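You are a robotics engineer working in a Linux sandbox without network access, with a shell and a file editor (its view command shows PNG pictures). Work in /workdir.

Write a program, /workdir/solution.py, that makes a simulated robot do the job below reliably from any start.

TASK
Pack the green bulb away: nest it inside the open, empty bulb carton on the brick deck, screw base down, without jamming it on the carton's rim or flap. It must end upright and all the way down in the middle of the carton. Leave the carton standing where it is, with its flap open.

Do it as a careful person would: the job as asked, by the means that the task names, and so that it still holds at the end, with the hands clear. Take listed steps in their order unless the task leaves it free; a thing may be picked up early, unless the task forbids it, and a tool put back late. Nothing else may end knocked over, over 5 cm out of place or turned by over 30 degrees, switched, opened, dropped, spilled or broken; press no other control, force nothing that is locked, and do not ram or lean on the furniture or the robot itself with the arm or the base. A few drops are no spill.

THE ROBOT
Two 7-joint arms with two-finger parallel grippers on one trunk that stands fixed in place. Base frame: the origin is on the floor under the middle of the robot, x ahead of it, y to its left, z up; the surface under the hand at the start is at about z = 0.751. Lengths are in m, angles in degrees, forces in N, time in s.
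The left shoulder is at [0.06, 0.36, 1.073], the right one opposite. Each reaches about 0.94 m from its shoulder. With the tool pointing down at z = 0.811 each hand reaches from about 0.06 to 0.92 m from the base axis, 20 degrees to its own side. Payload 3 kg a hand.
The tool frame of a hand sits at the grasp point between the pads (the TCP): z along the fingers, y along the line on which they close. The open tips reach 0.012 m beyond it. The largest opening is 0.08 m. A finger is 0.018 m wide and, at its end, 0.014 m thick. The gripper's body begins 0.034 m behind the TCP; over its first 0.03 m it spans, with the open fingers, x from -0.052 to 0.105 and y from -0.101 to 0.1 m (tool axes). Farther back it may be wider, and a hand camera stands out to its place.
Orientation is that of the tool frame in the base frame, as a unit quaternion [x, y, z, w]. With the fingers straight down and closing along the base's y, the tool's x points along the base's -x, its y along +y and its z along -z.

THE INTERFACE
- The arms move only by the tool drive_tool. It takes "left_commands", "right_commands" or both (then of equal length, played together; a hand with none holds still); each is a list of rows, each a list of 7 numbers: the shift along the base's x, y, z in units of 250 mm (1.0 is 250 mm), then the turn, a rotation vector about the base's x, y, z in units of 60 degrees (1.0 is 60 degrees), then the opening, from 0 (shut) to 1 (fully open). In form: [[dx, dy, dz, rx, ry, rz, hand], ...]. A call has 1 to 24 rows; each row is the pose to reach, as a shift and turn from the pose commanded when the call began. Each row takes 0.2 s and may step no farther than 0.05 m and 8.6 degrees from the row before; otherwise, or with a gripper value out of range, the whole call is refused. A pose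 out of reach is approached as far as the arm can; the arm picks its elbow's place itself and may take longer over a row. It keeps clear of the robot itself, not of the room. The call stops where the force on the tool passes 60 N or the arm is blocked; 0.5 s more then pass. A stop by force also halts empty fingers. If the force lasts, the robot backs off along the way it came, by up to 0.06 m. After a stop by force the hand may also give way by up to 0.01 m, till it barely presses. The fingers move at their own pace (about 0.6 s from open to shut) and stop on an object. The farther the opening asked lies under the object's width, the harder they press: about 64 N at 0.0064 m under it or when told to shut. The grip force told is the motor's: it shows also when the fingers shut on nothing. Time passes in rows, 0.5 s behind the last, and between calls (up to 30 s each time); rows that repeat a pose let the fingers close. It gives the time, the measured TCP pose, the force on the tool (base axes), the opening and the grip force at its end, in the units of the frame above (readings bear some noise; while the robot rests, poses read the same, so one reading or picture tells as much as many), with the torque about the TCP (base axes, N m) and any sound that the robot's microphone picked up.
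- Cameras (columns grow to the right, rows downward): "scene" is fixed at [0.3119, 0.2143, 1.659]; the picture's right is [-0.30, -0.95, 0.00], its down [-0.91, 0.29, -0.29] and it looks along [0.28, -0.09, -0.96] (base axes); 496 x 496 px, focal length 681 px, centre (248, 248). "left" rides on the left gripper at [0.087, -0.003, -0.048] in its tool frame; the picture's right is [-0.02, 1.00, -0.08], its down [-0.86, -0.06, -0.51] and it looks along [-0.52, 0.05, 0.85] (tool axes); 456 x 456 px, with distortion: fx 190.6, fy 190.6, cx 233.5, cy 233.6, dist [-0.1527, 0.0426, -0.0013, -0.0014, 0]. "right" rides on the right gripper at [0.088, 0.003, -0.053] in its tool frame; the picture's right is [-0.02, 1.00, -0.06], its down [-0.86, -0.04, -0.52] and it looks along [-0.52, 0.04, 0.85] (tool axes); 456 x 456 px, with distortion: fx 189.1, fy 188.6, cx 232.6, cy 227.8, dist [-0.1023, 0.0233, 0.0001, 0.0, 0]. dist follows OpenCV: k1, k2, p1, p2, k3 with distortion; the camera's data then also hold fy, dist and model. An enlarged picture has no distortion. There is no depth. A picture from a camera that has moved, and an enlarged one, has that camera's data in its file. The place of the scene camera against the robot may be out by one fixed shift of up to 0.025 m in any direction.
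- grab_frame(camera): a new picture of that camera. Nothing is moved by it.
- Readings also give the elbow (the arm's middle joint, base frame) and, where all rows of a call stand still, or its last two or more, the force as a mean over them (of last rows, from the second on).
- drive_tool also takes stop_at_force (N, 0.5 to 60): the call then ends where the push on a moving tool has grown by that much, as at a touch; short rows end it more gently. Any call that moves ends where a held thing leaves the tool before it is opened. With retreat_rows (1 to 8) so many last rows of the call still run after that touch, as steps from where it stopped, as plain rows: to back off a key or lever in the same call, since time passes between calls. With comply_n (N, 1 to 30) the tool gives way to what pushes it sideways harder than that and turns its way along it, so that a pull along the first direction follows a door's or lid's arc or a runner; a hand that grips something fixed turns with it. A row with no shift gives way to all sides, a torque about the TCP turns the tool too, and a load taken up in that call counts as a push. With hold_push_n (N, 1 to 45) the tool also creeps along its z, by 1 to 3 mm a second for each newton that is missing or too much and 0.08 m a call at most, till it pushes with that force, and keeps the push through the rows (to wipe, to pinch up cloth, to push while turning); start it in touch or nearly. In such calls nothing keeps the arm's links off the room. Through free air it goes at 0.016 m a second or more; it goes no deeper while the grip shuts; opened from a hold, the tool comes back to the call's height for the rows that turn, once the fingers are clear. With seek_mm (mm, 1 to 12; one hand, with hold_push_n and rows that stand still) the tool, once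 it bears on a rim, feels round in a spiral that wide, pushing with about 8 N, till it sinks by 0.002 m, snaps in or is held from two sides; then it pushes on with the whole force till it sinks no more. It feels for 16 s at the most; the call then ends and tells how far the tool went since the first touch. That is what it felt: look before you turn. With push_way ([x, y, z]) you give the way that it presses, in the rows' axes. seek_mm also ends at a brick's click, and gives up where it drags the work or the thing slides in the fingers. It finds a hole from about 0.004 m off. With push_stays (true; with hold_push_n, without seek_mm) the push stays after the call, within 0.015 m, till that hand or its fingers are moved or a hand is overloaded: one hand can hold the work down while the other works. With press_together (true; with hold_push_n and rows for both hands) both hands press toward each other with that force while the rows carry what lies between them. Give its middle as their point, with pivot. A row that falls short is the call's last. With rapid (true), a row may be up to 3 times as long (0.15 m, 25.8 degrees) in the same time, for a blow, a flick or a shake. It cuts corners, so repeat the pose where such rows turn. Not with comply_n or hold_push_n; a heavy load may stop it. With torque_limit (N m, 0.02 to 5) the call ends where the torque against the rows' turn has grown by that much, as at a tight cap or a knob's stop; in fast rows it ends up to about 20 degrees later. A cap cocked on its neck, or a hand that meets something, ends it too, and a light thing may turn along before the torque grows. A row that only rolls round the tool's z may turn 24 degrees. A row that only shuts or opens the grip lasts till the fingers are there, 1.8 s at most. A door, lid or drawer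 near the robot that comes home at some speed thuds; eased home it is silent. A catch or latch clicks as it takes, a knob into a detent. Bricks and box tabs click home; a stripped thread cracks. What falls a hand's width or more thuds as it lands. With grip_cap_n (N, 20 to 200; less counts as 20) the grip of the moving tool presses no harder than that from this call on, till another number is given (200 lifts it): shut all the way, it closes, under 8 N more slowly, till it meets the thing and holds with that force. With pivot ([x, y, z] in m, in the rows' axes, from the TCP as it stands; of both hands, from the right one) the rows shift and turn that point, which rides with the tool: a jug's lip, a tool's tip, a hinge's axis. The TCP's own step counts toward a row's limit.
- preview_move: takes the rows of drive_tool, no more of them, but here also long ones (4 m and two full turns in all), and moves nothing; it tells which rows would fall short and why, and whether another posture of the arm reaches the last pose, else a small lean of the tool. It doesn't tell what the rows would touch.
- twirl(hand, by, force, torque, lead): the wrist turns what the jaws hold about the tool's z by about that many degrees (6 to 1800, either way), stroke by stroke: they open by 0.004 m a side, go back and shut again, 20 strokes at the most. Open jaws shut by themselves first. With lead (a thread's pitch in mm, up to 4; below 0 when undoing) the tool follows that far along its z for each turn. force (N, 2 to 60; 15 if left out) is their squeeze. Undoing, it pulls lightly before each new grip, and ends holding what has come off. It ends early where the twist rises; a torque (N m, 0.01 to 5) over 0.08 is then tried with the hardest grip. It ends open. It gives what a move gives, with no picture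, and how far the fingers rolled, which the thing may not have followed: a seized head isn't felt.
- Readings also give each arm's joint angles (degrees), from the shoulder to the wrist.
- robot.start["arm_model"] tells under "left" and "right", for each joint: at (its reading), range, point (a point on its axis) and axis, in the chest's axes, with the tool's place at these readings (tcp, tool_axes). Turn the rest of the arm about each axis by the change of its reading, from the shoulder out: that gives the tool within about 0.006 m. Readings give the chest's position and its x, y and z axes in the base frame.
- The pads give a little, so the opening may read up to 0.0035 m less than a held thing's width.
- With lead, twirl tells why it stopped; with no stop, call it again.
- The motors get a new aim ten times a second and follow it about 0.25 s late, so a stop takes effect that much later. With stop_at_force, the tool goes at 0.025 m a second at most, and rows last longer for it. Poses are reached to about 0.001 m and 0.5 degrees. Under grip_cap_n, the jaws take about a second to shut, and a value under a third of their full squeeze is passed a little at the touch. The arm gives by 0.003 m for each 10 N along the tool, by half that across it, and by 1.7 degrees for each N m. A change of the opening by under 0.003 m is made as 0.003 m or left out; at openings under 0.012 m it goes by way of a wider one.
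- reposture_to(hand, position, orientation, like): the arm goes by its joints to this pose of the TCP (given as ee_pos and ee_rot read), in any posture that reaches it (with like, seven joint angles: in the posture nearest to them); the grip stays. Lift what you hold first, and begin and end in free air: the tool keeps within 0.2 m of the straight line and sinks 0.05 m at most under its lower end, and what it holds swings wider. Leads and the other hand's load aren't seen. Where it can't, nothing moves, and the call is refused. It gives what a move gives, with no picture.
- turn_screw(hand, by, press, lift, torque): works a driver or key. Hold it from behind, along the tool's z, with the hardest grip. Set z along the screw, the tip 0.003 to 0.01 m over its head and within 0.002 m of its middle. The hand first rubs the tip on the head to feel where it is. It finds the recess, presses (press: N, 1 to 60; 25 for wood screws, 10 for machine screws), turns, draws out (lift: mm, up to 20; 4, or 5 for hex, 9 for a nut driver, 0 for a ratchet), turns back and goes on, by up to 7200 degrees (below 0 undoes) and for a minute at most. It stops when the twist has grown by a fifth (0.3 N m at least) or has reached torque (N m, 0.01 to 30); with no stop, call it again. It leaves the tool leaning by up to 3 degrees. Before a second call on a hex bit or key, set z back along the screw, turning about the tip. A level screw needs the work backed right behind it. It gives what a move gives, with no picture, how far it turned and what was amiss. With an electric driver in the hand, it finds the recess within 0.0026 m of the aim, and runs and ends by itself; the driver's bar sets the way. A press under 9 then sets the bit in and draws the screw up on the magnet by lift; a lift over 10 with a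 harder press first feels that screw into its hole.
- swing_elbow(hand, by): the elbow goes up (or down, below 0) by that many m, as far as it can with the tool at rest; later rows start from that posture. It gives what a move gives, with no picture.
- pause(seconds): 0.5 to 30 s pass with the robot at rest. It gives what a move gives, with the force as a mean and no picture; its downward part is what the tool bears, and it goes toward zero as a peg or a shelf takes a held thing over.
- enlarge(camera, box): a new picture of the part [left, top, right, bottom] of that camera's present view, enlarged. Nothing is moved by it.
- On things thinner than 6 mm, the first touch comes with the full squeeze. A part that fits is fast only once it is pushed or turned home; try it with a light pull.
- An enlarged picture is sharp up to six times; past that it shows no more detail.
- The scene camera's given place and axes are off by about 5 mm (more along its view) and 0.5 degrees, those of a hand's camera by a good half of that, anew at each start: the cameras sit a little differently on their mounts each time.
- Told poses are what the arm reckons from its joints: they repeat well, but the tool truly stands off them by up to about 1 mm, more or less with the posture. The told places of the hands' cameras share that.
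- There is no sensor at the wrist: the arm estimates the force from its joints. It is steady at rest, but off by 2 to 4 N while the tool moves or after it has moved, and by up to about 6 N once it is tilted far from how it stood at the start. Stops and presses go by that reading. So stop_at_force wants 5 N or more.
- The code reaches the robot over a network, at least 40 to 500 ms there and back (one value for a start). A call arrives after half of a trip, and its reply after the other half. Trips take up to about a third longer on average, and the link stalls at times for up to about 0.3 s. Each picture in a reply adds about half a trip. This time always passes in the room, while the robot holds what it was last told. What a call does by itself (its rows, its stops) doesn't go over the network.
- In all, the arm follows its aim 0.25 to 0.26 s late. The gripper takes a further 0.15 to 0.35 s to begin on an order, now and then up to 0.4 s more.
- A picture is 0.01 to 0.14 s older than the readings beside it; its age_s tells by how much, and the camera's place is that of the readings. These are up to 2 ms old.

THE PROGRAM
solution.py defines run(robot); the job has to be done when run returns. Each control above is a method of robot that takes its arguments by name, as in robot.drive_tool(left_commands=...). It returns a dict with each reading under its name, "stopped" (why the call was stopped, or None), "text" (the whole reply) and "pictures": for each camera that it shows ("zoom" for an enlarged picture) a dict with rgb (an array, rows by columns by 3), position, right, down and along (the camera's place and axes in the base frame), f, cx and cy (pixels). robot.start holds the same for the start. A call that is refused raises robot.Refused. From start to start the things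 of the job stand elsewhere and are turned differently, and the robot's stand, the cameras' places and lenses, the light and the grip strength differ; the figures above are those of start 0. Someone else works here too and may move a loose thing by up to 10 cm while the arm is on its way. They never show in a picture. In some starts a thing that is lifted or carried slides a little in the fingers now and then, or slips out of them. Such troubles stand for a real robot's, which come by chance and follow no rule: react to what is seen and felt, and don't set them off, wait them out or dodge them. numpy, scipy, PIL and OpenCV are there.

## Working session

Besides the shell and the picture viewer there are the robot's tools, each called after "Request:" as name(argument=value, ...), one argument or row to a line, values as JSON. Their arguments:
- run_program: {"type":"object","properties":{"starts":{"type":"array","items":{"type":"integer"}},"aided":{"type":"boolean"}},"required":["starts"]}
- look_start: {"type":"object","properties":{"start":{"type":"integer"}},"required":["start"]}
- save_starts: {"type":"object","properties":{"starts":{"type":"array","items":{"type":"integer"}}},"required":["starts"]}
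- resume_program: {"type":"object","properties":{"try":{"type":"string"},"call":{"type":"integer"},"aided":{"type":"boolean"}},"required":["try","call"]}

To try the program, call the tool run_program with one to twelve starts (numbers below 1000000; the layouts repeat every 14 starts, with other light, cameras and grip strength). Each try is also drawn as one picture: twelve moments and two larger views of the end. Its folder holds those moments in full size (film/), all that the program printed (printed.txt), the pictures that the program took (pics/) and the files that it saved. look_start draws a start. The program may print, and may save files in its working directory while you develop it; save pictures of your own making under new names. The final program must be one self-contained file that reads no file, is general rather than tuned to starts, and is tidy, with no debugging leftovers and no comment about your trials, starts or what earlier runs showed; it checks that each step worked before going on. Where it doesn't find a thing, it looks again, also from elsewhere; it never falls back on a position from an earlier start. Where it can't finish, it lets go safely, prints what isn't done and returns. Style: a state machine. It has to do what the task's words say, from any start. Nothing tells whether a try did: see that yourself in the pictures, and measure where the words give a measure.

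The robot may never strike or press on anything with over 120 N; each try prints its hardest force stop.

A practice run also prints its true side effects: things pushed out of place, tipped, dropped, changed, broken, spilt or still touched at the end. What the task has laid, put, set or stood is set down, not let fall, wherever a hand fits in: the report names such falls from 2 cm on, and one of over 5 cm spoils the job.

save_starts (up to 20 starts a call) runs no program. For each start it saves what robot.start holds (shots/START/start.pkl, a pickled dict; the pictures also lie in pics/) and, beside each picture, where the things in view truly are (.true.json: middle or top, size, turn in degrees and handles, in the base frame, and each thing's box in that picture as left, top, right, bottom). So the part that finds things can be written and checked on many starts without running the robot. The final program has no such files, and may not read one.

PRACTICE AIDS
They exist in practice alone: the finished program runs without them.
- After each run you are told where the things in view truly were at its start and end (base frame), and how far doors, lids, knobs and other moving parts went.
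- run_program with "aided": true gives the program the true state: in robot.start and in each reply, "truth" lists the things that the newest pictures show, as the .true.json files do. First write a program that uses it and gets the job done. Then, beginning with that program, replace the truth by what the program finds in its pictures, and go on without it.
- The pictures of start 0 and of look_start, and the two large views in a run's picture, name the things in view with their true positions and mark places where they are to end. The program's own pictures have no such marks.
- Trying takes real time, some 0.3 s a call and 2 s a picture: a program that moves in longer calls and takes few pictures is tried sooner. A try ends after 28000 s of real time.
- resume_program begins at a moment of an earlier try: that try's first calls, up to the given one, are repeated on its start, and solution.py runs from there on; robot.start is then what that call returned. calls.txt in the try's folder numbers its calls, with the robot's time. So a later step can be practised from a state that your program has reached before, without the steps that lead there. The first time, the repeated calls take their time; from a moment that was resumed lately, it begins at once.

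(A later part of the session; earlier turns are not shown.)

View /workdir/dev/v.png

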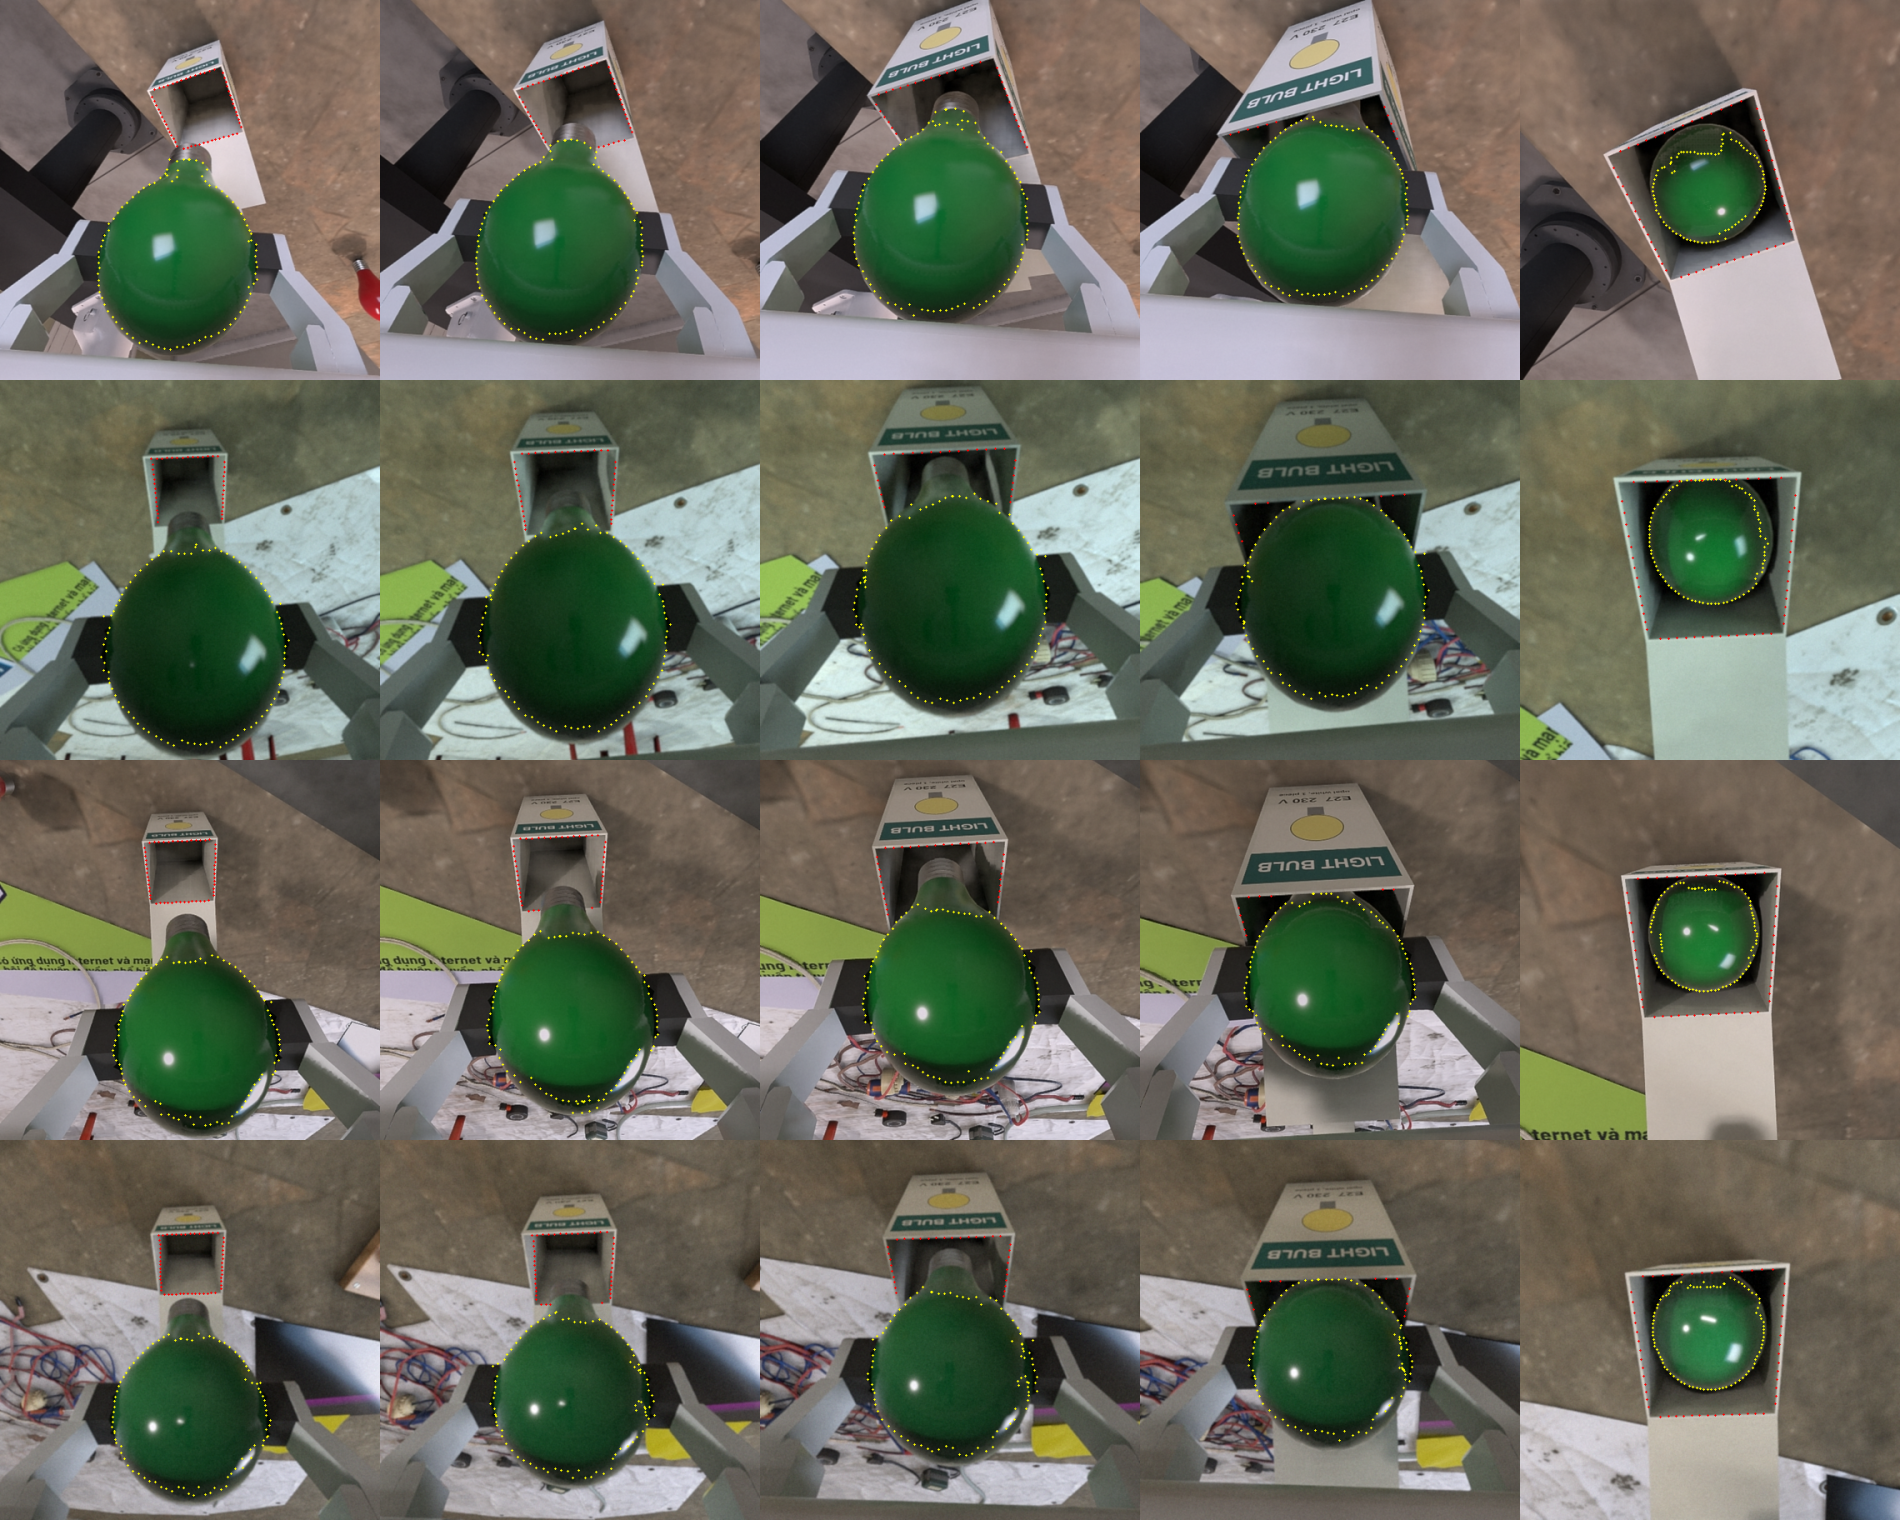

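```bash
cd /workdir; ls; ls dev runs; cat dev/p1.py
```

```text
dev
pics
runs
shots
solution.py
start0
dev:
common.py
explib.py
m_a.png
m_b.png
m_c.png
mont.py
p1.py
prof.py
t1.py
t2.py
t3.py
v.png

runs:
002_start0
003_start1
003_start10
003_start11
003_start12
003_start2
003_start3
003_start4
003_start5
003_start6
003_start7
003_start8
003_start9
004_start13
004_start14
004_start15
004_start16
004_start17
004_start18
004_start19
004_start20
004_start21
004_start22
004_start23
004_start24
005_start12
005_start4
"""Packs the green bulb, screw base down, into the open bulb carton.

The bulb and the carton are measured by fitting their shapes to the hand cameras' pictures.
The fingers do not fit into the carton beside the globe, so the globe is held by the very
fingertips, lowered until these are just over the rim, and let go there.

Lengths are in metres, angles in degrees, places in the robot's base frame.
"""
from dataclasses import dataclass, replace
from itertools import product

import cv2
import numpy as np
from scipy.optimize import least_squares
from scipy.spatial.transform import Rotation

UP = np.array([0.0, 0.0, 1.0])
HANDS = ("left", "right")

# Where loose things are looked for: the room in front of the robot, at table heights.
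ROOM_LOW = np.array([0.30, -0.75, 0.55])
ROOM_HIGH = np.array([1.00, 0.75, 1.10])

# A household bulb. Its glass is a row of spheres on the axis; all shares are of the globe's radius.
USUAL_RADIUS = 0.030
GLASS_DEPTHS = np.linspace(0.0, 1.6, 17)
GLASS_RADII = np.interp(GLASS_DEPTHS, [0, 0.1, 0.25, 0.5, 0.75, 1.0, 1.25, 1.6],
                        [1, 0.97, 0.915, 0.785, 0.665, 0.575, 0.50, 0.43])
FOOT_DEPTH = 2.53
LYING_TILT = 77.0

# The carton that goes with a bulb: first guesses as shares of the globe's radius, and its flap.
CARTON_HALF_SHARE = 1.07
CARTON_RIM_SHARE = 1.27
FLAP_SLOPE = 30.0

# How far a hand's camera may sit off its told place (m) and axes (rad).
MOUNT_SPREAD = np.array([0.003, 0.003, 0.004, 0.005, 0.005, 0.005])


# ---------------------------------------------------------------- geometry

def unit(v):
    return v / np.linalg.norm(v, axis=-1, keepdims=True)


def heading(angle):
    return np.array([np.cos(np.radians(angle)), np.sin(np.radians(angle)), 0.0])


def bearing(v):
    return np.degrees(np.arctan2(v[1], v[0]))


def wrapped(angle):
    return (angle + 180.0) % 360.0 - 180.0


def flat_distance(a, b):
    return np.linalg.norm((a - b)[..., :2], axis=-1)


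def tilt_of(axis):
    return np.degrees(np.arccos(np.clip(axis[2], -1.0, 1.0)))


def turn_between(a, b):
    normal = np.cross(a, b)
    sine = np.linalg.norm(normal)
    return Rotation.from_rotvec(normal / max(sine, 1e-12) * np.arctan2(sine, a @ b))


@dataclass
class Bulb:
    centre: np.ndarray      # of the globe
    axis: np.ndarray        # from the screw base to the crown
    radius: float
    stretch: float = 1.0    # of the length against the width

    @property
    def crown(self):
        return self.radius * self.stretch

    @property
    def foot(self):
        return FOOT_DEPTH * self.crown

    def ray_gaps(self, origin, rays):
        """How far each ray passes outside the glass."""
        squeeze = np.eye(3) + (1.0 / self.stretch - 1.0) * np.outer(self.axis, self.axis)
        spheres = squeeze @ (self.centre - origin) - np.outer(GLASS_DEPTHS * self.radius, self.axis)
        across = (spheres ** 2).sum(1) - (unit(rays @ squeeze) @ spheres.T) ** 2
        return (np.sqrt(np.maximum(across, 0.0)) - GLASS_RADII * self.radius).min(1)


@dataclass
class Carton:
    centre: np.ndarray      # of the opening, at the rim's height
    yaw: float              # towards the flap
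    half: float             # half the opening's width

    def place(self, ahead, aside, up=0.0):
        """A point given in half widths from the middle of the opening."""
        return self.centre + self.half * (ahead * heading(self.yaw) + aside * heading(self.yaw + 90) + up * UP)

    def rim_edges(self):
        corners = [self.place(a, b) for a, b in ((1, -1), (1, 1), (-1, 1), (-1, -1))]
        return [(corners[i], corners[(i + 1) % 4]) for i in range(4)]

    def on_flap(self, out, aside):
        slope = np.radians(FLAP_SLOPE)
        return self.place(1 + 2.05 * out * np.cos(slope), 1.03 * aside, 2.05 * out * np.sin(slope))

    def flap_edges(self):
        return [(self.on_flap(0, -1), self.on_flap(1, -1)), (self.on_flap(0, 1), self.on_flap(1, 1)),
                (self.on_flap(1, -1), self.on_flap(1, 1))]


class View:
    """One picture with its camera. `mount` corrects the camera's told place and axes."""

    def __init__(self, picture, mount=None):
        self.rgb = np.asarray(picture["rgb"], np.float32)
        self.size = np.array(self.rgb.shape[1::-1])
        self.told_origin = np.asarray(picture["position"], float)
        self.told_axes = np.column_stack([picture["right"], picture["down"], picture["along"]])
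        self.focal = np.array([picture["f"], picture.get("fy", picture["f"])], float)
        self.middle = np.array([picture["cx"], picture["cy"]], float) - 0.5
        self.dist = np.asarray(picture.get("dist", np.zeros(5)), float)
        self.origin, self.axes = self.mounted(np.zeros(6) if mount is None else mount)

    def mounted(self, mount):
        return (self.told_origin + self.told_axes @ mount[:3],
                self.told_axes @ Rotation.from_rotvec(mount[3:]).as_matrix())

    def distort(self, xy):
        k1, k2, p1, p2, k3 = self.dist
        x, y = xy[..., 0], xy[..., 1]
        r2 = x * x + y * y
        held = np.minimum(r2, 4.0)
        gain = np.maximum(1 + held * (k1 + held * (k2 + held * k3)), 0.7)
        return np.stack([x * gain + 2 * p1 * x * y + p2 * (r2 + 2 * x * x),
                         y * gain + p1 * (r2 + 2 * y * y) + 2 * p2 * x * y], -1)

    def project(self, points):
        local = (points - self.origin) @ self.axes
        xy = np.clip(local[..., :2] / np.maximum(local[..., 2:], 1e-6), -9.0, 9.0)
        return self.middle + self.focal * self.distort(xy)

    def sights(self, pixels):
        """Unit rays through the pixels, in the camera's axes."""
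        seen = (pixels - self.middle) / self.focal
        xy = seen.copy()
        for _ in range(25):
            xy += 0.6 * (seen - self.distort(xy))
        return unit(np.concatenate([xy, np.ones_like(xy[..., :1])], -1))

    def shows(self, pixels, margin=2.0):
        return ((pixels >= margin) & (pixels <= self.size - 1 - margin)).all(-1)

    def sample(self, pixels):
        grid = np.float32(pixels).reshape(-1, pixels.shape[-2], 2)
        colours = cv2.remap(self.rgb, grid, None, cv2.INTER_LINEAR, borderMode=cv2.BORDER_REPLICATE)
        return colours.reshape(*pixels.shape[:-1], 3)


def solve(misfit, count):
    """Robust least squares from zero; misfit returns (gaps in m, prior terms in spreads)."""
    def residuals(x, scale):
        gaps, priors = misfit(x)
        return np.concatenate([np.sign(gaps) * np.sqrt(np.log1p((gaps / scale) ** 2)), priors])

    x = np.zeros(count)
    for scale in (0.004, 0.0012, 0.0005):
        x = least_squares(residuals, x, args=(scale,), max_nfev=25, ftol=1e-4).x
    return x


# ---------------------------------------------------------------- seeing the bulb

def tint(view, channel, blur):
    """How strongly each pixel is of pure red (channel 0) or green (channel 1)."""
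    red, green, blue = cv2.split(cv2.GaussianBlur(view.rgb, (0, 0), blur))
    if channel == 0:
        return (red - np.maximum(green, blue)) / (red + 8.0) - 0.2
    return np.minimum(green - red, 2.0 * (green - blue)) / (green + 8.0)


def outlines(mask):
    return cv2.findContours(mask.astype(np.uint8), cv2.RETR_EXTERNAL, cv2.CHAIN_APPROX_NONE)[0]


def spot_globes(view, channel=1):
    """Rough places of the coloured globes in a picture, by their apparent size, best first."""
    strength = tint(view, channel, 0.8)
    found = []
    for outline in outlines(strength > 0.3):
        if cv2.contourArea(outline) < 60:
            continue
        blob = np.zeros(strength.shape, np.uint8)
        cv2.fillPoly(blob, [cv2.convexHull(outline)], 1)
        depth = cv2.distanceTransform(np.pad(blob, 1), cv2.DIST_L2, cv2.DIST_MASK_PRECISE)[1:-1, 1:-1]
        roundness = np.pi * depth.max() ** 2 / blob.sum()
        solidity = cv2.contourArea(outline) / blob.sum()
        if roundness < 0.5 or solidity < 0.72:
            continue
        core = np.argwhere(depth > 0.6 * depth.max())[:, ::-1]
        core = view.sights(core[::1 + len(core) // 400].astype(float))
        border = view.sights(outlines(blob)[0][:, 0].astype(float))
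        nearest = (core @ border.T).max(1)
        sine = np.sqrt(1.0 - nearest.min() ** 2)
        place = view.origin + view.axes @ core[nearest.argmin()] * 0.95 * USUAL_RADIUS / sine
        if (place > ROOM_LOW - 0.08).all() and (place < ROOM_HIGH + 0.08).all():
            found.append((np.median(strength[blob > 0]) * solidity * min(roundness, 0.8), place))
    return sorted(found, key=lambda item: -item[0])


def locate_globes(views, channel=1):
    """Places of the globes that the views show, crossed between the views, best first."""
    spots = [(view, score, place) for view in views for score, place in spot_globes(view, channel)[:4]]
    found = [(score, place) for _, score, place in spots]
    for i, (view_a, score_a, a) in enumerate(spots):
        for view_b, score_b, b in spots[:i]:
            if view_a is view_b:
                continue
            weights = []
            for view, place in ((view_a, a), (view_b, b)):
                span = np.linalg.norm(place - view.origin)
                along = np.outer(place - view.origin, place - view.origin) / span ** 2
                weights.append(along / (0.1 * span) ** 2 + (np.eye(3) - along) / (0.002 + 0.02 * span ** 2) ** 2)
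            place = np.linalg.solve(sum(weights), weights[0] @ a + weights[1] @ b)
            if sum((p - place) @ w @ (p - place) for p, w in zip((a, b), weights)) < 16.0:
                found.append((score_a + score_b - np.sqrt(np.trace(np.linalg.inv(sum(weights)))) * 5, place))
    places = []
    for _, place in sorted(found, key=lambda item: -item[0]):
        if all(np.linalg.norm(place - other) > 0.15 for other in places):
            places.append(place)
    return places


def trace_glass(view, near):
    """Sights along the outline of the green glass that covers the given point, or None."""
    strength = tint(view, 1, 1.2)
    pixel = view.project(near)
    reach = view.focal[0] * USUAL_RADIUS / np.linalg.norm(near - view.origin)
    disc = np.zeros(strength.shape, np.uint8)
    cv2.circle(disc, tuple(int(v) for v in pixel), int(0.7 * reach), 1, -1)
    level = np.percentile(strength[disc > 0], 70) if disc.any() else 0.0
    if level < 0.25:
        return None
    mask = cv2.morphologyEx(np.uint8(strength > 0.42 * level), cv2.MORPH_OPEN, np.ones((5, 5), np.uint8))
    shapes = [o for o in outlines(mask) if cv2.contourArea(o) > reach ** 2]
    if not shapes:
        return None
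    outline = max(shapes, key=lambda o: cv2.pointPolygonTest(o, tuple(map(float, pixel)), True))[:, 0].astype(float)

    # The glass mirrors the room at its very edge, so the true outline is the sharp step just outside the green.
    along = unit(np.roll(outline, -12, 0) - np.roll(outline, 12, 0) + 1e-9)
    picks = np.linspace(0, len(outline) - 1, 90).astype(int)
    points, outward = outline[picks], along[picks, ::-1] * [-1, 1]
    offsets = np.arange(-3.0, 4.0 + 0.08 * reach, 0.5)
    strips = points[:, None] + offsets[:, None] * outward[:, None]
    colours = sum(view.sample(strips + side * along[picks, None]) for side in (-3, -1.5, 0, 1.5, 3))
    steps = np.linalg.norm(colours[:, 4:] - colours[:, :-4], axis=2)
    points = points + offsets[steps.argmax(1) + 2, None] * outward
    points = points[view.shows(points, 6.0)]
    return view.sights(points) if len(points) > 40 else None


def fit_bulb(guess, traces, spread, calibrate=False):
    """Fits the bulb to (view, sights) pairs. `spread` tells how unsure the guess is in
    (place, axis, radius, stretch). Returns the bulb, the camera's mount, and the share of
    the outline that fits in the worst view."""
    across = turn_between(UP, guess.axis).as_matrix()[:, :2]

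    def build(x):
        return Bulb(guess.centre + spread[0] * x[:3], unit(guess.axis + across @ x[3:5] * spread[1]),
                    guess.radius + spread[2] * x[5], guess.stretch + spread[3] * x[6])

    def gaps(x):
        bulb = build(x)
        cameras = [v.mounted(x[7:] * MOUNT_SPREAD) if calibrate else (v.origin, v.axes) for v, _ in traces]
        return [bulb.ray_gaps(origin, sights @ axes.T) for (origin, axes), (_, sights) in zip(cameras, traces)]

    x = solve(lambda x: (np.concatenate(gaps(x)), 2.0 * x), 13 if calibrate else 7)
    return build(x), x[7:] * MOUNT_SPREAD if calibrate else None, min(np.mean(abs(g) < 0.001) for g in gaps(x))


# ---------------------------------------------------------------- seeing the carton

def edge_share(across, along):
    """0 to 1: how clearly colour steps across a line rather than along it."""
    return np.maximum(across - 2.0 * along, 0.0) / (across + 10.0)


def edge_support(view, a, b, slack):
    """How well the picture shows a straight edge within `slack` of the line from a to b."""
    pixels = view.project(np.linspace(a, b, 18)[1:-1])
    seen = view.shows(pixels)
    along = unit(np.gradient(pixels, axis=0) + 1e-9)
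    normal = along[:, ::-1] * [-1, 1]
    reach = slack * view.focal[0] / np.linalg.norm(a - view.origin)
    strips = pixels + np.linspace(-reach, reach, 9)[:, None, None] * normal
    steps = [np.linalg.norm(view.sample(strips + d) - view.sample(strips - d), axis=2) for d in (normal, along)]
    return (edge_share(*steps) * seen).mean(1).max()


def carton_likeness(view, carton):
    """0 to 1: whether a plain, pale flap with straight edges stands at a darker opening."""
    grid = list(product((-0.6, -0.2, 0.2, 0.6), repeat=2))
    flap = view.sample(view.project(np.array([carton.on_flap(0.4 + 0.4 * a, b) for a, b in grid])))
    inside = view.sample(view.project(np.array([carton.place(a, b) for a, b in grid])))
    pale, dark = np.median(flap, 0) + 1.0, np.median(inside, 0) + 1.0
    contrast = np.clip((1.0 - dark.mean() / pale.mean()) / 0.3, 0.05, 1.0)
    plain = np.mean(np.linalg.norm(flap - pale, axis=1) < 0.35 * pale.mean())
    grey = np.prod([np.clip((c.min() / c.max() - 0.45) / 0.25, 0.05, 1.0) for c in (pale, dark + 15.0)])
    edges = np.mean([edge_support(view, a, b, 0.004) for a, b in carton.flap_edges()])
    return contrast * plain * grey * (0.2 + 0.8 * edges)


def spot_cartons(view, rim, half, low, high, cell=0.002):
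    """(score, carton) for the square openings that the picture shows at the rim's height, best first."""
    xs, ys = np.arange(low[0], high[0], cell), np.arange(low[1], high[1], cell)
    plane = np.stack([*np.meshgrid(xs, ys), np.full((len(ys), len(xs)), rim)], -1)
    pixels = view.project(plane)
    blur = max(0.3, 0.4 * cell * view.focal[0] / abs(view.origin[2] - rim))
    top = cv2.remap(cv2.GaussianBlur(view.rgb, (0, 0), blur), np.float32(pixels), None, cv2.INTER_LINEAR,
                    borderMode=cv2.BORDER_REPLICATE)
    seen = np.float32(view.shows(pixels))
    gx, gy = (cv2.Scharr(top, -1, *order, scale=1 / 16) for order in ((1, 0), (0, 1)))
    xx, xy, yy = (gx * gx).sum(2), (gx * gy).sum(2), (gy * gy).sum(2)

    def sides(angle, across, along):
        c, s, _ = heading(angle) * half / cell
        size = int(half / cell)
        line = np.zeros((2 * size + 1,) * 2, np.float32)
        for t in np.linspace(-0.85, 0.85, 4 * size):
            line[round(size + t * c), round(size - t * s)] += 0.25 / size
        lines = cv2.dilate(cv2.filter2D(edge_share(across, along) * seen, -1, line), np.ones((3, 3), np.uint8))
        return [cv2.warpAffine(lines, np.float32([[1, 0, k * c], [0, 1, k * s]]), lines.shape[::-1]) for k in (-1, 1)]

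    angles = np.arange(0.0, 90.0, 5.0)
    squares = []
    for angle in angles:
        c, s, _ = np.float32(heading(angle))
        ahead = np.sqrt(np.abs(c * c * xx + 2 * c * s * xy + s * s * yy))
        aside = np.sqrt(np.abs(s * s * xx - 2 * c * s * xy + c * c * yy))
        squares.append(np.prod(np.array(sides(angle, ahead, aside) + sides(angle + 90, aside, ahead)) + 0.03, 0))
    best = cv2.GaussianBlur(np.max(squares, 0), (0, 0), 1.0)
    peaks = np.argwhere((best == cv2.dilate(best, np.ones((7, 7), np.uint8))) & (best > 0.2 ** 4))
    found = []
    for row, column in sorted(peaks, key=lambda p: -best[p[0], p[1]])[:12]:
        angle = angles[np.argmax([square[row, column] for square in squares])]
        for quarter in range(4):
            carton = Carton(plane[row, column].copy(), angle + 90.0 * quarter, half)
            found.append((np.sqrt(best[row, column]) * carton_likeness(view, carton), carton))
    return sorted(found, key=lambda item: -item[0])


def trace_rim(view, carton, slack, hider=None):
    """For each side of the opening that shows: (its number, sights along the step from pale rim to dark inside)."""
    found = []
    cell = 0.00025
    offsets = np.arange(-slack - 2 * cell, slack + 2.5 * cell, cell)
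    for side, (a, b) in enumerate(carton.rim_edges()):
        points = np.linspace(a, b, 48)[4:-4]
        shares = np.linspace(0.0, 1.0, len(points))
        seen = view.shows(view.project(points), 6.0)
        if hider is not None:
            seen &= ~hider(points)
        if seen.sum() < 10:
            continue
        points, shares = points[seen], shares[seen]
        inward = unit(carton.centre - (a + b) / 2)
        light = np.log(view.sample(view.project(points[:, None] + offsets[:, None] * inward)).mean(2) + 40.0)
        drop = np.minimum(light[:, :-4] - light[:, 4:], 0.5)
        first, last = np.meshgrid(*[np.arange(drop.shape[1])] * 2)
        lines = first.reshape(-1, 1) * (1 - shares) + last.reshape(-1, 1) * shares
        drops = drop[np.arange(len(points)), np.rint(lines).astype(int)]
        means = drops.mean(1)
        if np.percentile(drops[means.argmax()], 30) > 0.015:
            line = lines[means > 0.96 * means.max()].mean(0)
            found.append((side, view.sights(view.project(points + np.outer(offsets[2] + cell * line, inward))[::3])))
    return found


def fit_carton(guess, traces, spread, calibrate=False):
    """Fits the carton to (view, rim trace) pairs. `spread` tells how unsure the guess is in
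    (place, height, yaw, width). Returns the carton and the share of the rim that fits in the worst view."""
    def build(x):
        return Carton(guess.centre + x[:3] * [spread[0], spread[0], spread[1]],
                      guess.yaw + spread[2] * x[3], guess.half + spread[3] * x[4])

    def gaps(x):
        edges = build(x).rim_edges()
        cameras = [v.mounted(x[5:] * MOUNT_SPREAD) if calibrate else (v.origin, v.axes) for v, _ in traces]
        return [np.concatenate([unit(np.cross(sights @ axes.T, edges[side][1] - edges[side][0]))
                                @ (edges[side][0] - origin) for side, sights in trace]) for (origin, axes), (view, trace) in zip(cameras, traces)]

    x = solve(lambda x: (np.concatenate(gaps(x)), 2.0 * x), 11 if calibrate else 5)
    fit_carton.mount = x[5:] * MOUNT_SPREAD if calibrate else None
    return build(x), min(np.mean(abs(g) < 0.001) for g in gaps(x))
```

```bash
cd /workdir; cat dev/explib.py; echo ------; cat solution.py | tail -80; echo ------; cat dev/common.py dev/mont.py
```

```text
import numpy as np, cv2, pickle
from scipy.spatial.transform import Rotation as R
DOWN=R.from_quat([0,1,0,0])
def yawrot(deg,pitch=0): return R.from_euler('z',deg,degrees=True)*R.from_euler('y',pitch,degrees=True)*DOWN
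class X:
    def __init__(s,robot):
        s.r=robot; s.last=robot.start; s.open={'left':1.0,'right':1.0}; s.T={}; s.note(robot.start); s.n=0
    def note(s,o):
        if 'left_ee_pos' in o: s.last=o
        t=o.get('truth')
        if t:
            if isinstance(t,dict): t=t.get('things',t)
            for k in t: s.T[k['name']]=k
        return o
    def pose(s,h): return np.array(s.last[h+'_ee_pos']),R.from_quat(s.last[h+'_ee_rot'])
    def move(s,h,p=None,rot=None,op=None,step=0.04,hold=0,**kw):
        p0,r0=s.pose(h)
        if op is not None: s.open[h]=op
        d=np.zeros(3) if p is None else np.array(p)-p0
        w=np.zeros(3) if rot is None else np.degrees((rot*r0.inv()).as_rotvec())
        n=int(max(1,np.ceil(np.linalg.norm(d)/step),np.ceil(np.linalg.norm(w)/8)))
        done=0
        while done<n:
            k=min(24-hold,n-done)
            rows=[[*(d*i/n/0.25),*(w*i/n/60),s.open[h]] for i in range(1,k+1)]
            done+=k
            if done==n: rows+=[rows[-1]]*hold
            o=s.note(s.r.drive_tool(**{h+'_commands':[[float(v) for v in r] for r in rows]},**kw))
            if o['stopped']: print('STOP',o['stopped']); break
        s.show(h); return o
    def show(s,h):
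        o=s.last; print(o['t'],h,o[h+'_ee_pos'],o[h+'_contact_force'],o[h+'_gripper_width'],o[h+'_finger_force'],[l for l in o['text'].split('\n') if 'sound' in l.lower() or 'hear' in l.lower()],list(o.get('pictures',{})))
    def grab(s,c,name=None):
        o=s.note(s.r.grab_frame(camera=c)); p=o['pictures'][c]
        s.n+=1; pickle.dump((p,s.T,{k:v for k,v in s.last.items() if k!='pictures'}),open(f'{name or s.n}.pkl','wb')); return p
    def zoom(s,c,box,name=None):
        o=s.note(s.r.enlarge(camera=c,box=[int(v) for v in box])); p=o['pictures']['zoom']
        s.n+=1; pickle.dump((p,s.T,{k:v for k,v in s.last.items() if k!='pictures'}),open(f'{name or s.n}.pkl','wb')); return p
    def zoomat(s,c,P,rad,name=None):
        p=s.grab(c); uv=proj(p,P); r=p['f']*rad/np.linalg.norm(np.array(P)-p['position'])
        H=p['rgb'].shape[0]; r=min(r,H/2-1); uv=np.clip(uv,r,H-r)
        return s.zoom(c,[uv[0]-r,uv[1]-r,uv[0]+r,uv[1]+r],name)
def proj(p,P):
    q=np.array(P)-p['position']; x=q@p['right']/(q@p['along']); y=q@p['down']/(q@p['along'])
    k=p.get('dist',np.zeros(5)); r2=x*x+y*y; g=1+k[0]*r2+k[1]*r2**2+k[4]*r2**3
    return np.stack([p['cx']+p['f']*(x*g+2*k[2]*x*y+k[3]*(r2+2*x*x)),p['cy']+p.get('fy',p['f'])*(y*g+k[2]*(r2+2*y*y)+2*k[3]*x*y)],-1)
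def orient(yaw,lean=(0,0)):
    return R.from_rotvec(np.radians([lean[0],lean[1],0]))*R.from_euler('z',yaw,degrees=True)*DOWN
class Y(X):
    def __init__(s,robot):
        super().__init__(robot); s.att={'left':np.zeros(3),'right':np.zeros(3)}
    def show(s,h):
        o=s.last; g=s.T.get('green bulb'); b=s.T.get('light bulb box')
        print(o['t'],h,o[h+'_ee_pos'],o[h+'_contact_force'],o[h+'_gripper_width'],o[h+'_finger_force'],o[h+'_joint angles'],[l for l in o['text'].split('\n') if not l.startswith(('left','right','chest','t:','truth'))],'G',g['centre'],'rel',((np.array(g['centre'])-o[h+'_ee_pos'])*1000).round(1),g['tilt'],g['yaw'],'B',b['centre'],b['yaw'])
    def go(s,h,p,yaw=None,lean=(0,0),step=0.04,**kw):
        p0,r0=s.pose(h); a0=s.att[h]; a1=a0 if yaw is None else np.array([yaw,*lean],float); d=np.array(p)-p0
        n=int(max(1,np.ceil(np.linalg.norm(d)/step),np.ceil(np.linalg.norm(a1-a0)/7.5)))
        for k in range(0,n,20):
            pc,rc=s.pose(h); rows=[]
            for i in range(k+1,min(n,k+20)+1):
                a=a0+(a1-a0)*i/n
                rows.append([*((p0+d*i/n-pc)/0.25),*(np.degrees((orient(a[0],a[1:])*rc.inv()).as_rotvec())/60),s.open[h]])
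            o=s.note(s.r.drive_tool(**{h+'_commands':[[float(v) for v in r] for r in rows]},**kw))
            if o['stopped']: print('STOP',o['stopped']); break
        s.att[h]=a1; s.show(h); return o
SH={'left':np.array([0.06,0.36,1.073]),'right':np.array([0.06,-0.36,1.073])}
def stretch(h,p,rot):
    z=rot.as_matrix()[:,2]; v=np.array(p)-0.207*z-SH[h]; a=v@z
    return np.hypot(a,np.linalg.norm(v-a*z)-0.088)
import builtins
def print(*a):
    with open('log.txt','a') as f: builtins.print(*a,file=f)
def geo(x):
    g=x.T['green bulb']; b=x.T['light bulb box']; l=x.T['bulb box lid']
    G=np.array(g['centre']); G[2]=g['foot_top_z'][1]-g['size'][2]*30/106; B=np.array(b['centre']); B[2]=b['foot_top_z'][1]
    v=np.array(l['pivot'])-B; fl=np.degrees(np.arctan2(v[1],v[0])); fl=b['yaw']+90*round((fl-b['yaw'])/90)
    return G,B,fl
def wrap(h,yaw,P):
    az=np.degrees(np.arctan2(*(P-SH[h])[1::-1])); mid=az-(45 if h=='left' else -45)
    return mid+np.clip((yaw-mid+180)%360-180,-150,150)
def short(s,h):
    o=s.last; g=s.T.get('green bulb'); b=s.T.get('light bulb box'); r=s.T.get('red bulb',{})
    print(o['t'],o[h+'_ee_pos'],o[h+'_gripper_width'],o[h+'_finger_force'],[l for l in o['text'].split('\n') if not l.startswith(('left','right','chest','t:','truth'))],'G',g['centre'],'rel',R.from_quat(o[h+'_ee_rot']).inv().apply((np.array(g['centre'])-o[h+'_ee_pos'])*1000).round(1),g['tilt'],g['yaw'],'B',b['centre'][:2],b['yaw'],'R',r.get('centre'))
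np.set_printoptions(suppress=True)
------
        s.n+=1; pickle.dump((p,s.T,{k:v for k,v in s.last.items() if k!='pictures'}),open(f'{name or s.n}.pkl','wb')); return p
    def zoomat(s,c,P,rad,name=None):
        p=s.grab(c); uv=proj(p,P); r=p['f']*rad/np.linalg.norm(np.array(P)-p['position'])
        H=p['rgb'].shape[0]; r=min(r,H/2-1); uv=np.clip(uv,r,H-r)
        return s.zoom(c,[uv[0]-r,uv[1]-r,uv[0]+r,uv[1]+r],name)
def proj(p,P):
    q=np.array(P)-p['position']; x=q@p['right']/(q@p['along']); y=q@p['down']/(q@p['along'])
    k=p.get('dist',np.zeros(5)); r2=x*x+y*y; g=1+k[0]*r2+k[1]*r2**2+k[4]*r2**3
    return np.stack([p['cx']+p['f']*(x*g+2*k[2]*x*y+k[3]*(r2+2*x*x)),p['cy']+p.get('fy',p['f'])*(y*g+k[2]*(r2+2*y*y)+2*k[3]*x*y)],-1)
def orient(yaw,lean=(0,0)):
    return R.from_rotvec(np.radians([lean[0],lean[1],0]))*R.from_euler('z',yaw,degrees=True)*DOWN
class Y(X):
    def __init__(s,robot):
        super().__init__(robot); s.att={'left':np.zeros(3),'right':np.zeros(3)}
    def show(s,h):
        o=s.last; g=s.T.get('green bulb'); b=s.T.get('light bulb box')
        print(o['t'],h,o[h+'_ee_pos'],o[h+'_contact_force'],o[h+'_gripper_width'],o[h+'_finger_force'],o[h+'_joint angles'],[l for l in o['text'].split('\n') if not l.startswith(('left','right','chest','t:','truth'))],'G',g['centre'],'rel',((np.array(g['centre'])-o[h+'_ee_pos'])*1000).round(1),g['tilt'],g['yaw'],'B',b['centre'],b['yaw'])
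    def go(s,h,p,yaw=None,lean=(0,0),step=0.04,**kw):
        p0,r0=s.pose(h); a0=s.att[h]; a1=a0 if yaw is None else np.array([yaw,*lean],float); d=np.array(p)-p0
        n=int(max(1,np.ceil(np.linalg.norm(d)/step),np.ceil(np.linalg.norm(a1-a0)/7.5)))
        for k in range(0,n,20):
            pc,rc=s.pose(h); rows=[]
            for i in range(k+1,min(n,k+20)+1):
                a=a0+(a1-a0)*i/n
                rows.append([*((p0+d*i/n-pc)/0.25),*(np.degrees((orient(a[0],a[1:])*rc.inv()).as_rotvec())/60),s.open[h]])
            o=s.note(s.r.drive_tool(**{h+'_commands':[[float(v) for v in r] for r in rows]},**kw))
            if o['stopped']: print('STOP',o['stopped']); break
        s.att[h]=a1; s.show(h); return o
SH={'left':np.array([0.06,0.36,1.073]),'right':np.array([0.06,-0.36,1.073])}
def stretch(h,p,rot):
    z=rot.as_matrix()[:,2]; v=np.array(p)-0.207*z-SH[h]; a=v@z
    return np.hypot(a,np.linalg.norm(v-a*z)-0.088)
import builtins
def print(*a):
    with open('log.txt','a') as f: builtins.print(*a,file=f)
def geo(x):
    g=x.T['green bulb']; b=x.T['light bulb box']; l=x.T['bulb box lid']
    G=np.array(g['centre']); G[2]=g['foot_top_z'][1]-g['size'][2]*30/106; B=np.array(b['centre']); B[2]=b['foot_top_z'][1]
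    v=np.array(l['pivot'])-B; fl=np.degrees(np.arctan2(v[1],v[0])); fl=b['yaw']+90*round((fl-b['yaw'])/90)
    return G,B,fl
def wrap(h,yaw,P):
    az=np.degrees(np.arctan2(*(P-SH[h])[1::-1])); mid=az-(45 if h=='left' else -45)
    return mid+np.clip((yaw-mid+180)%360-180,-150,150)
def short(s,h):
    o=s.last; g=s.T.get('green bulb'); b=s.T.get('light bulb box'); r=s.T.get('red bulb',{})
    print(o['t'],o[h+'_ee_pos'],o[h+'_gripper_width'],o[h+'_finger_force'],[l for l in o['text'].split('\n') if not l.startswith(('left','right','chest','t:','truth'))],'G',g['centre'],'rel',R.from_quat(o[h+'_ee_rot']).inv().apply((np.array(g['centre'])-o[h+'_ee_pos'])*1000).round(1),g['tilt'],g['yaw'],'B',b['centre'][:2],b['yaw'],'R',r.get('centre'))
np.set_printoptions(suppress=True)
def short(s,h):
    o=s.last; g=s.T.get('green bulb')
    print(o['t'],o[h+'_gripper_width'],[l for l in o['text'].split('\n') if not l.startswith(('left','right','chest','t:','truth'))],'G',g['centre'],'rel',R.from_quat(o[h+'_ee_rot']).inv().apply((np.array(g['centre'])-o[h+'_ee_pos'])*1000).round(1),g['tilt'],g['yaw'])
Y.show=lambda s,h:0
def run(robot):
    x=Y(robot)
    G,B,fl=geo(x)
    h=min(SH,key=lambda h:stretch(h,G,DOWN)); sg=1 if h=='left' else -1; o='left' if h=='right' else 'right'
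    x.go(o,[0.42,-sg*0.55,B[2]+0.25],0)
    x.go(h,G+[0,0,0.1],0)
    for dz in (10,12,14,17):
        G,B,fl=geo(x); print('dz',dz)
        if x.T['green bulb']['tilt']>10: break
        x.go(h,G+[0,0,dz/1000],step=0.01)
        x.move(h,op=0,hold=3,grip_cap_n=30); short(x,h)
        x.go(h,G+[0,0,dz/1000+0.004],step=0.01); short(x,h)
        x.go(h,G+[0,0,dz/1000+0.004],40);x.go(h,G+[0,0,dz/1000+0.004],0); short(x,h)
        x.go(h,G+[0,0,dz/1000],step=0.01)
        x.move(h,op=1,hold=3); short(x,h)
    for t in (3,6,9,12,16,25):
        G,B,fl=geo(x); print('tilt',t)
        if x.T['green bulb']['tilt']>10: break
        x.go(h,G+[0,0,0.008],0,step=0.01)
        x.move(h,op=0,hold=3,grip_cap_n=30)
        x.go(h,G+[0,0,0.013],0,(0,t))
        x.go(h,G+[0,0,0.0],0,(0,t),step=0.001,stop_at_force=6); short(x,h); print(x.last[h+'_ee_pos'][2]-G[2],x.last[h+'_contact_force'])
        x.move(h,op=1,hold=5); short(x,h)
    x.go(h,G+[0,0,0.1],0)
    for i in range(4): x.note(robot.pause(seconds=2)); short(x,h)
    P=np.array(x.T['green bulb']['centre'])
    for i,(yaw,pitch) in enumerate(((0,15),(70,0),(-70,10))):
        lean=R.from_euler('z',yaw,degrees=True).apply([0,pitch,0])[:2]; rot=orient(yaw,lean); a=np.radians(20)
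        x.go(h,P-rot.apply(np.array([0.09,0,-0.05])+0.25*np.array([-np.sin(a),0,np.cos(a)])),yaw,lean); x.grab(h,f'lie{i}_w'); x.zoomat(h,P,0.08,f'lie{i}'); short(x,h)
------
import pickle,json,numpy as np,cv2
def load(i): return pickle.load(open(f'/workdir/shots/{i}/start.pkl','rb'))
def truth(i):
    d={}
    for c in ['scene','left','right']:
        for t in json.load(open(f'/workdir/shots/{i}/pics/000_{c}.true.json'))['things']: d[t['name']]=t
    return d
import sys,pickle,cv2,numpy as np
def mont(ims,cols,size,out='/workdir/dev/v.png'):
    ims=[cv2.resize(i,(size,size),interpolation=cv2.INTER_AREA if i.shape[0]>size else cv2.INTER_CUBIC) for i in ims]
    while len(ims)%cols: ims.append(np.zeros_like(ims[0]))
    cv2.imwrite(out,np.vstack([np.hstack(ims[j:j+cols]) for j in range(0,len(ims),cols)]))
def pk(i,n,run='003'): return pickle.load(open(f'/workdir/runs/{run}_start{i}/{n}.pkl','rb'))
```

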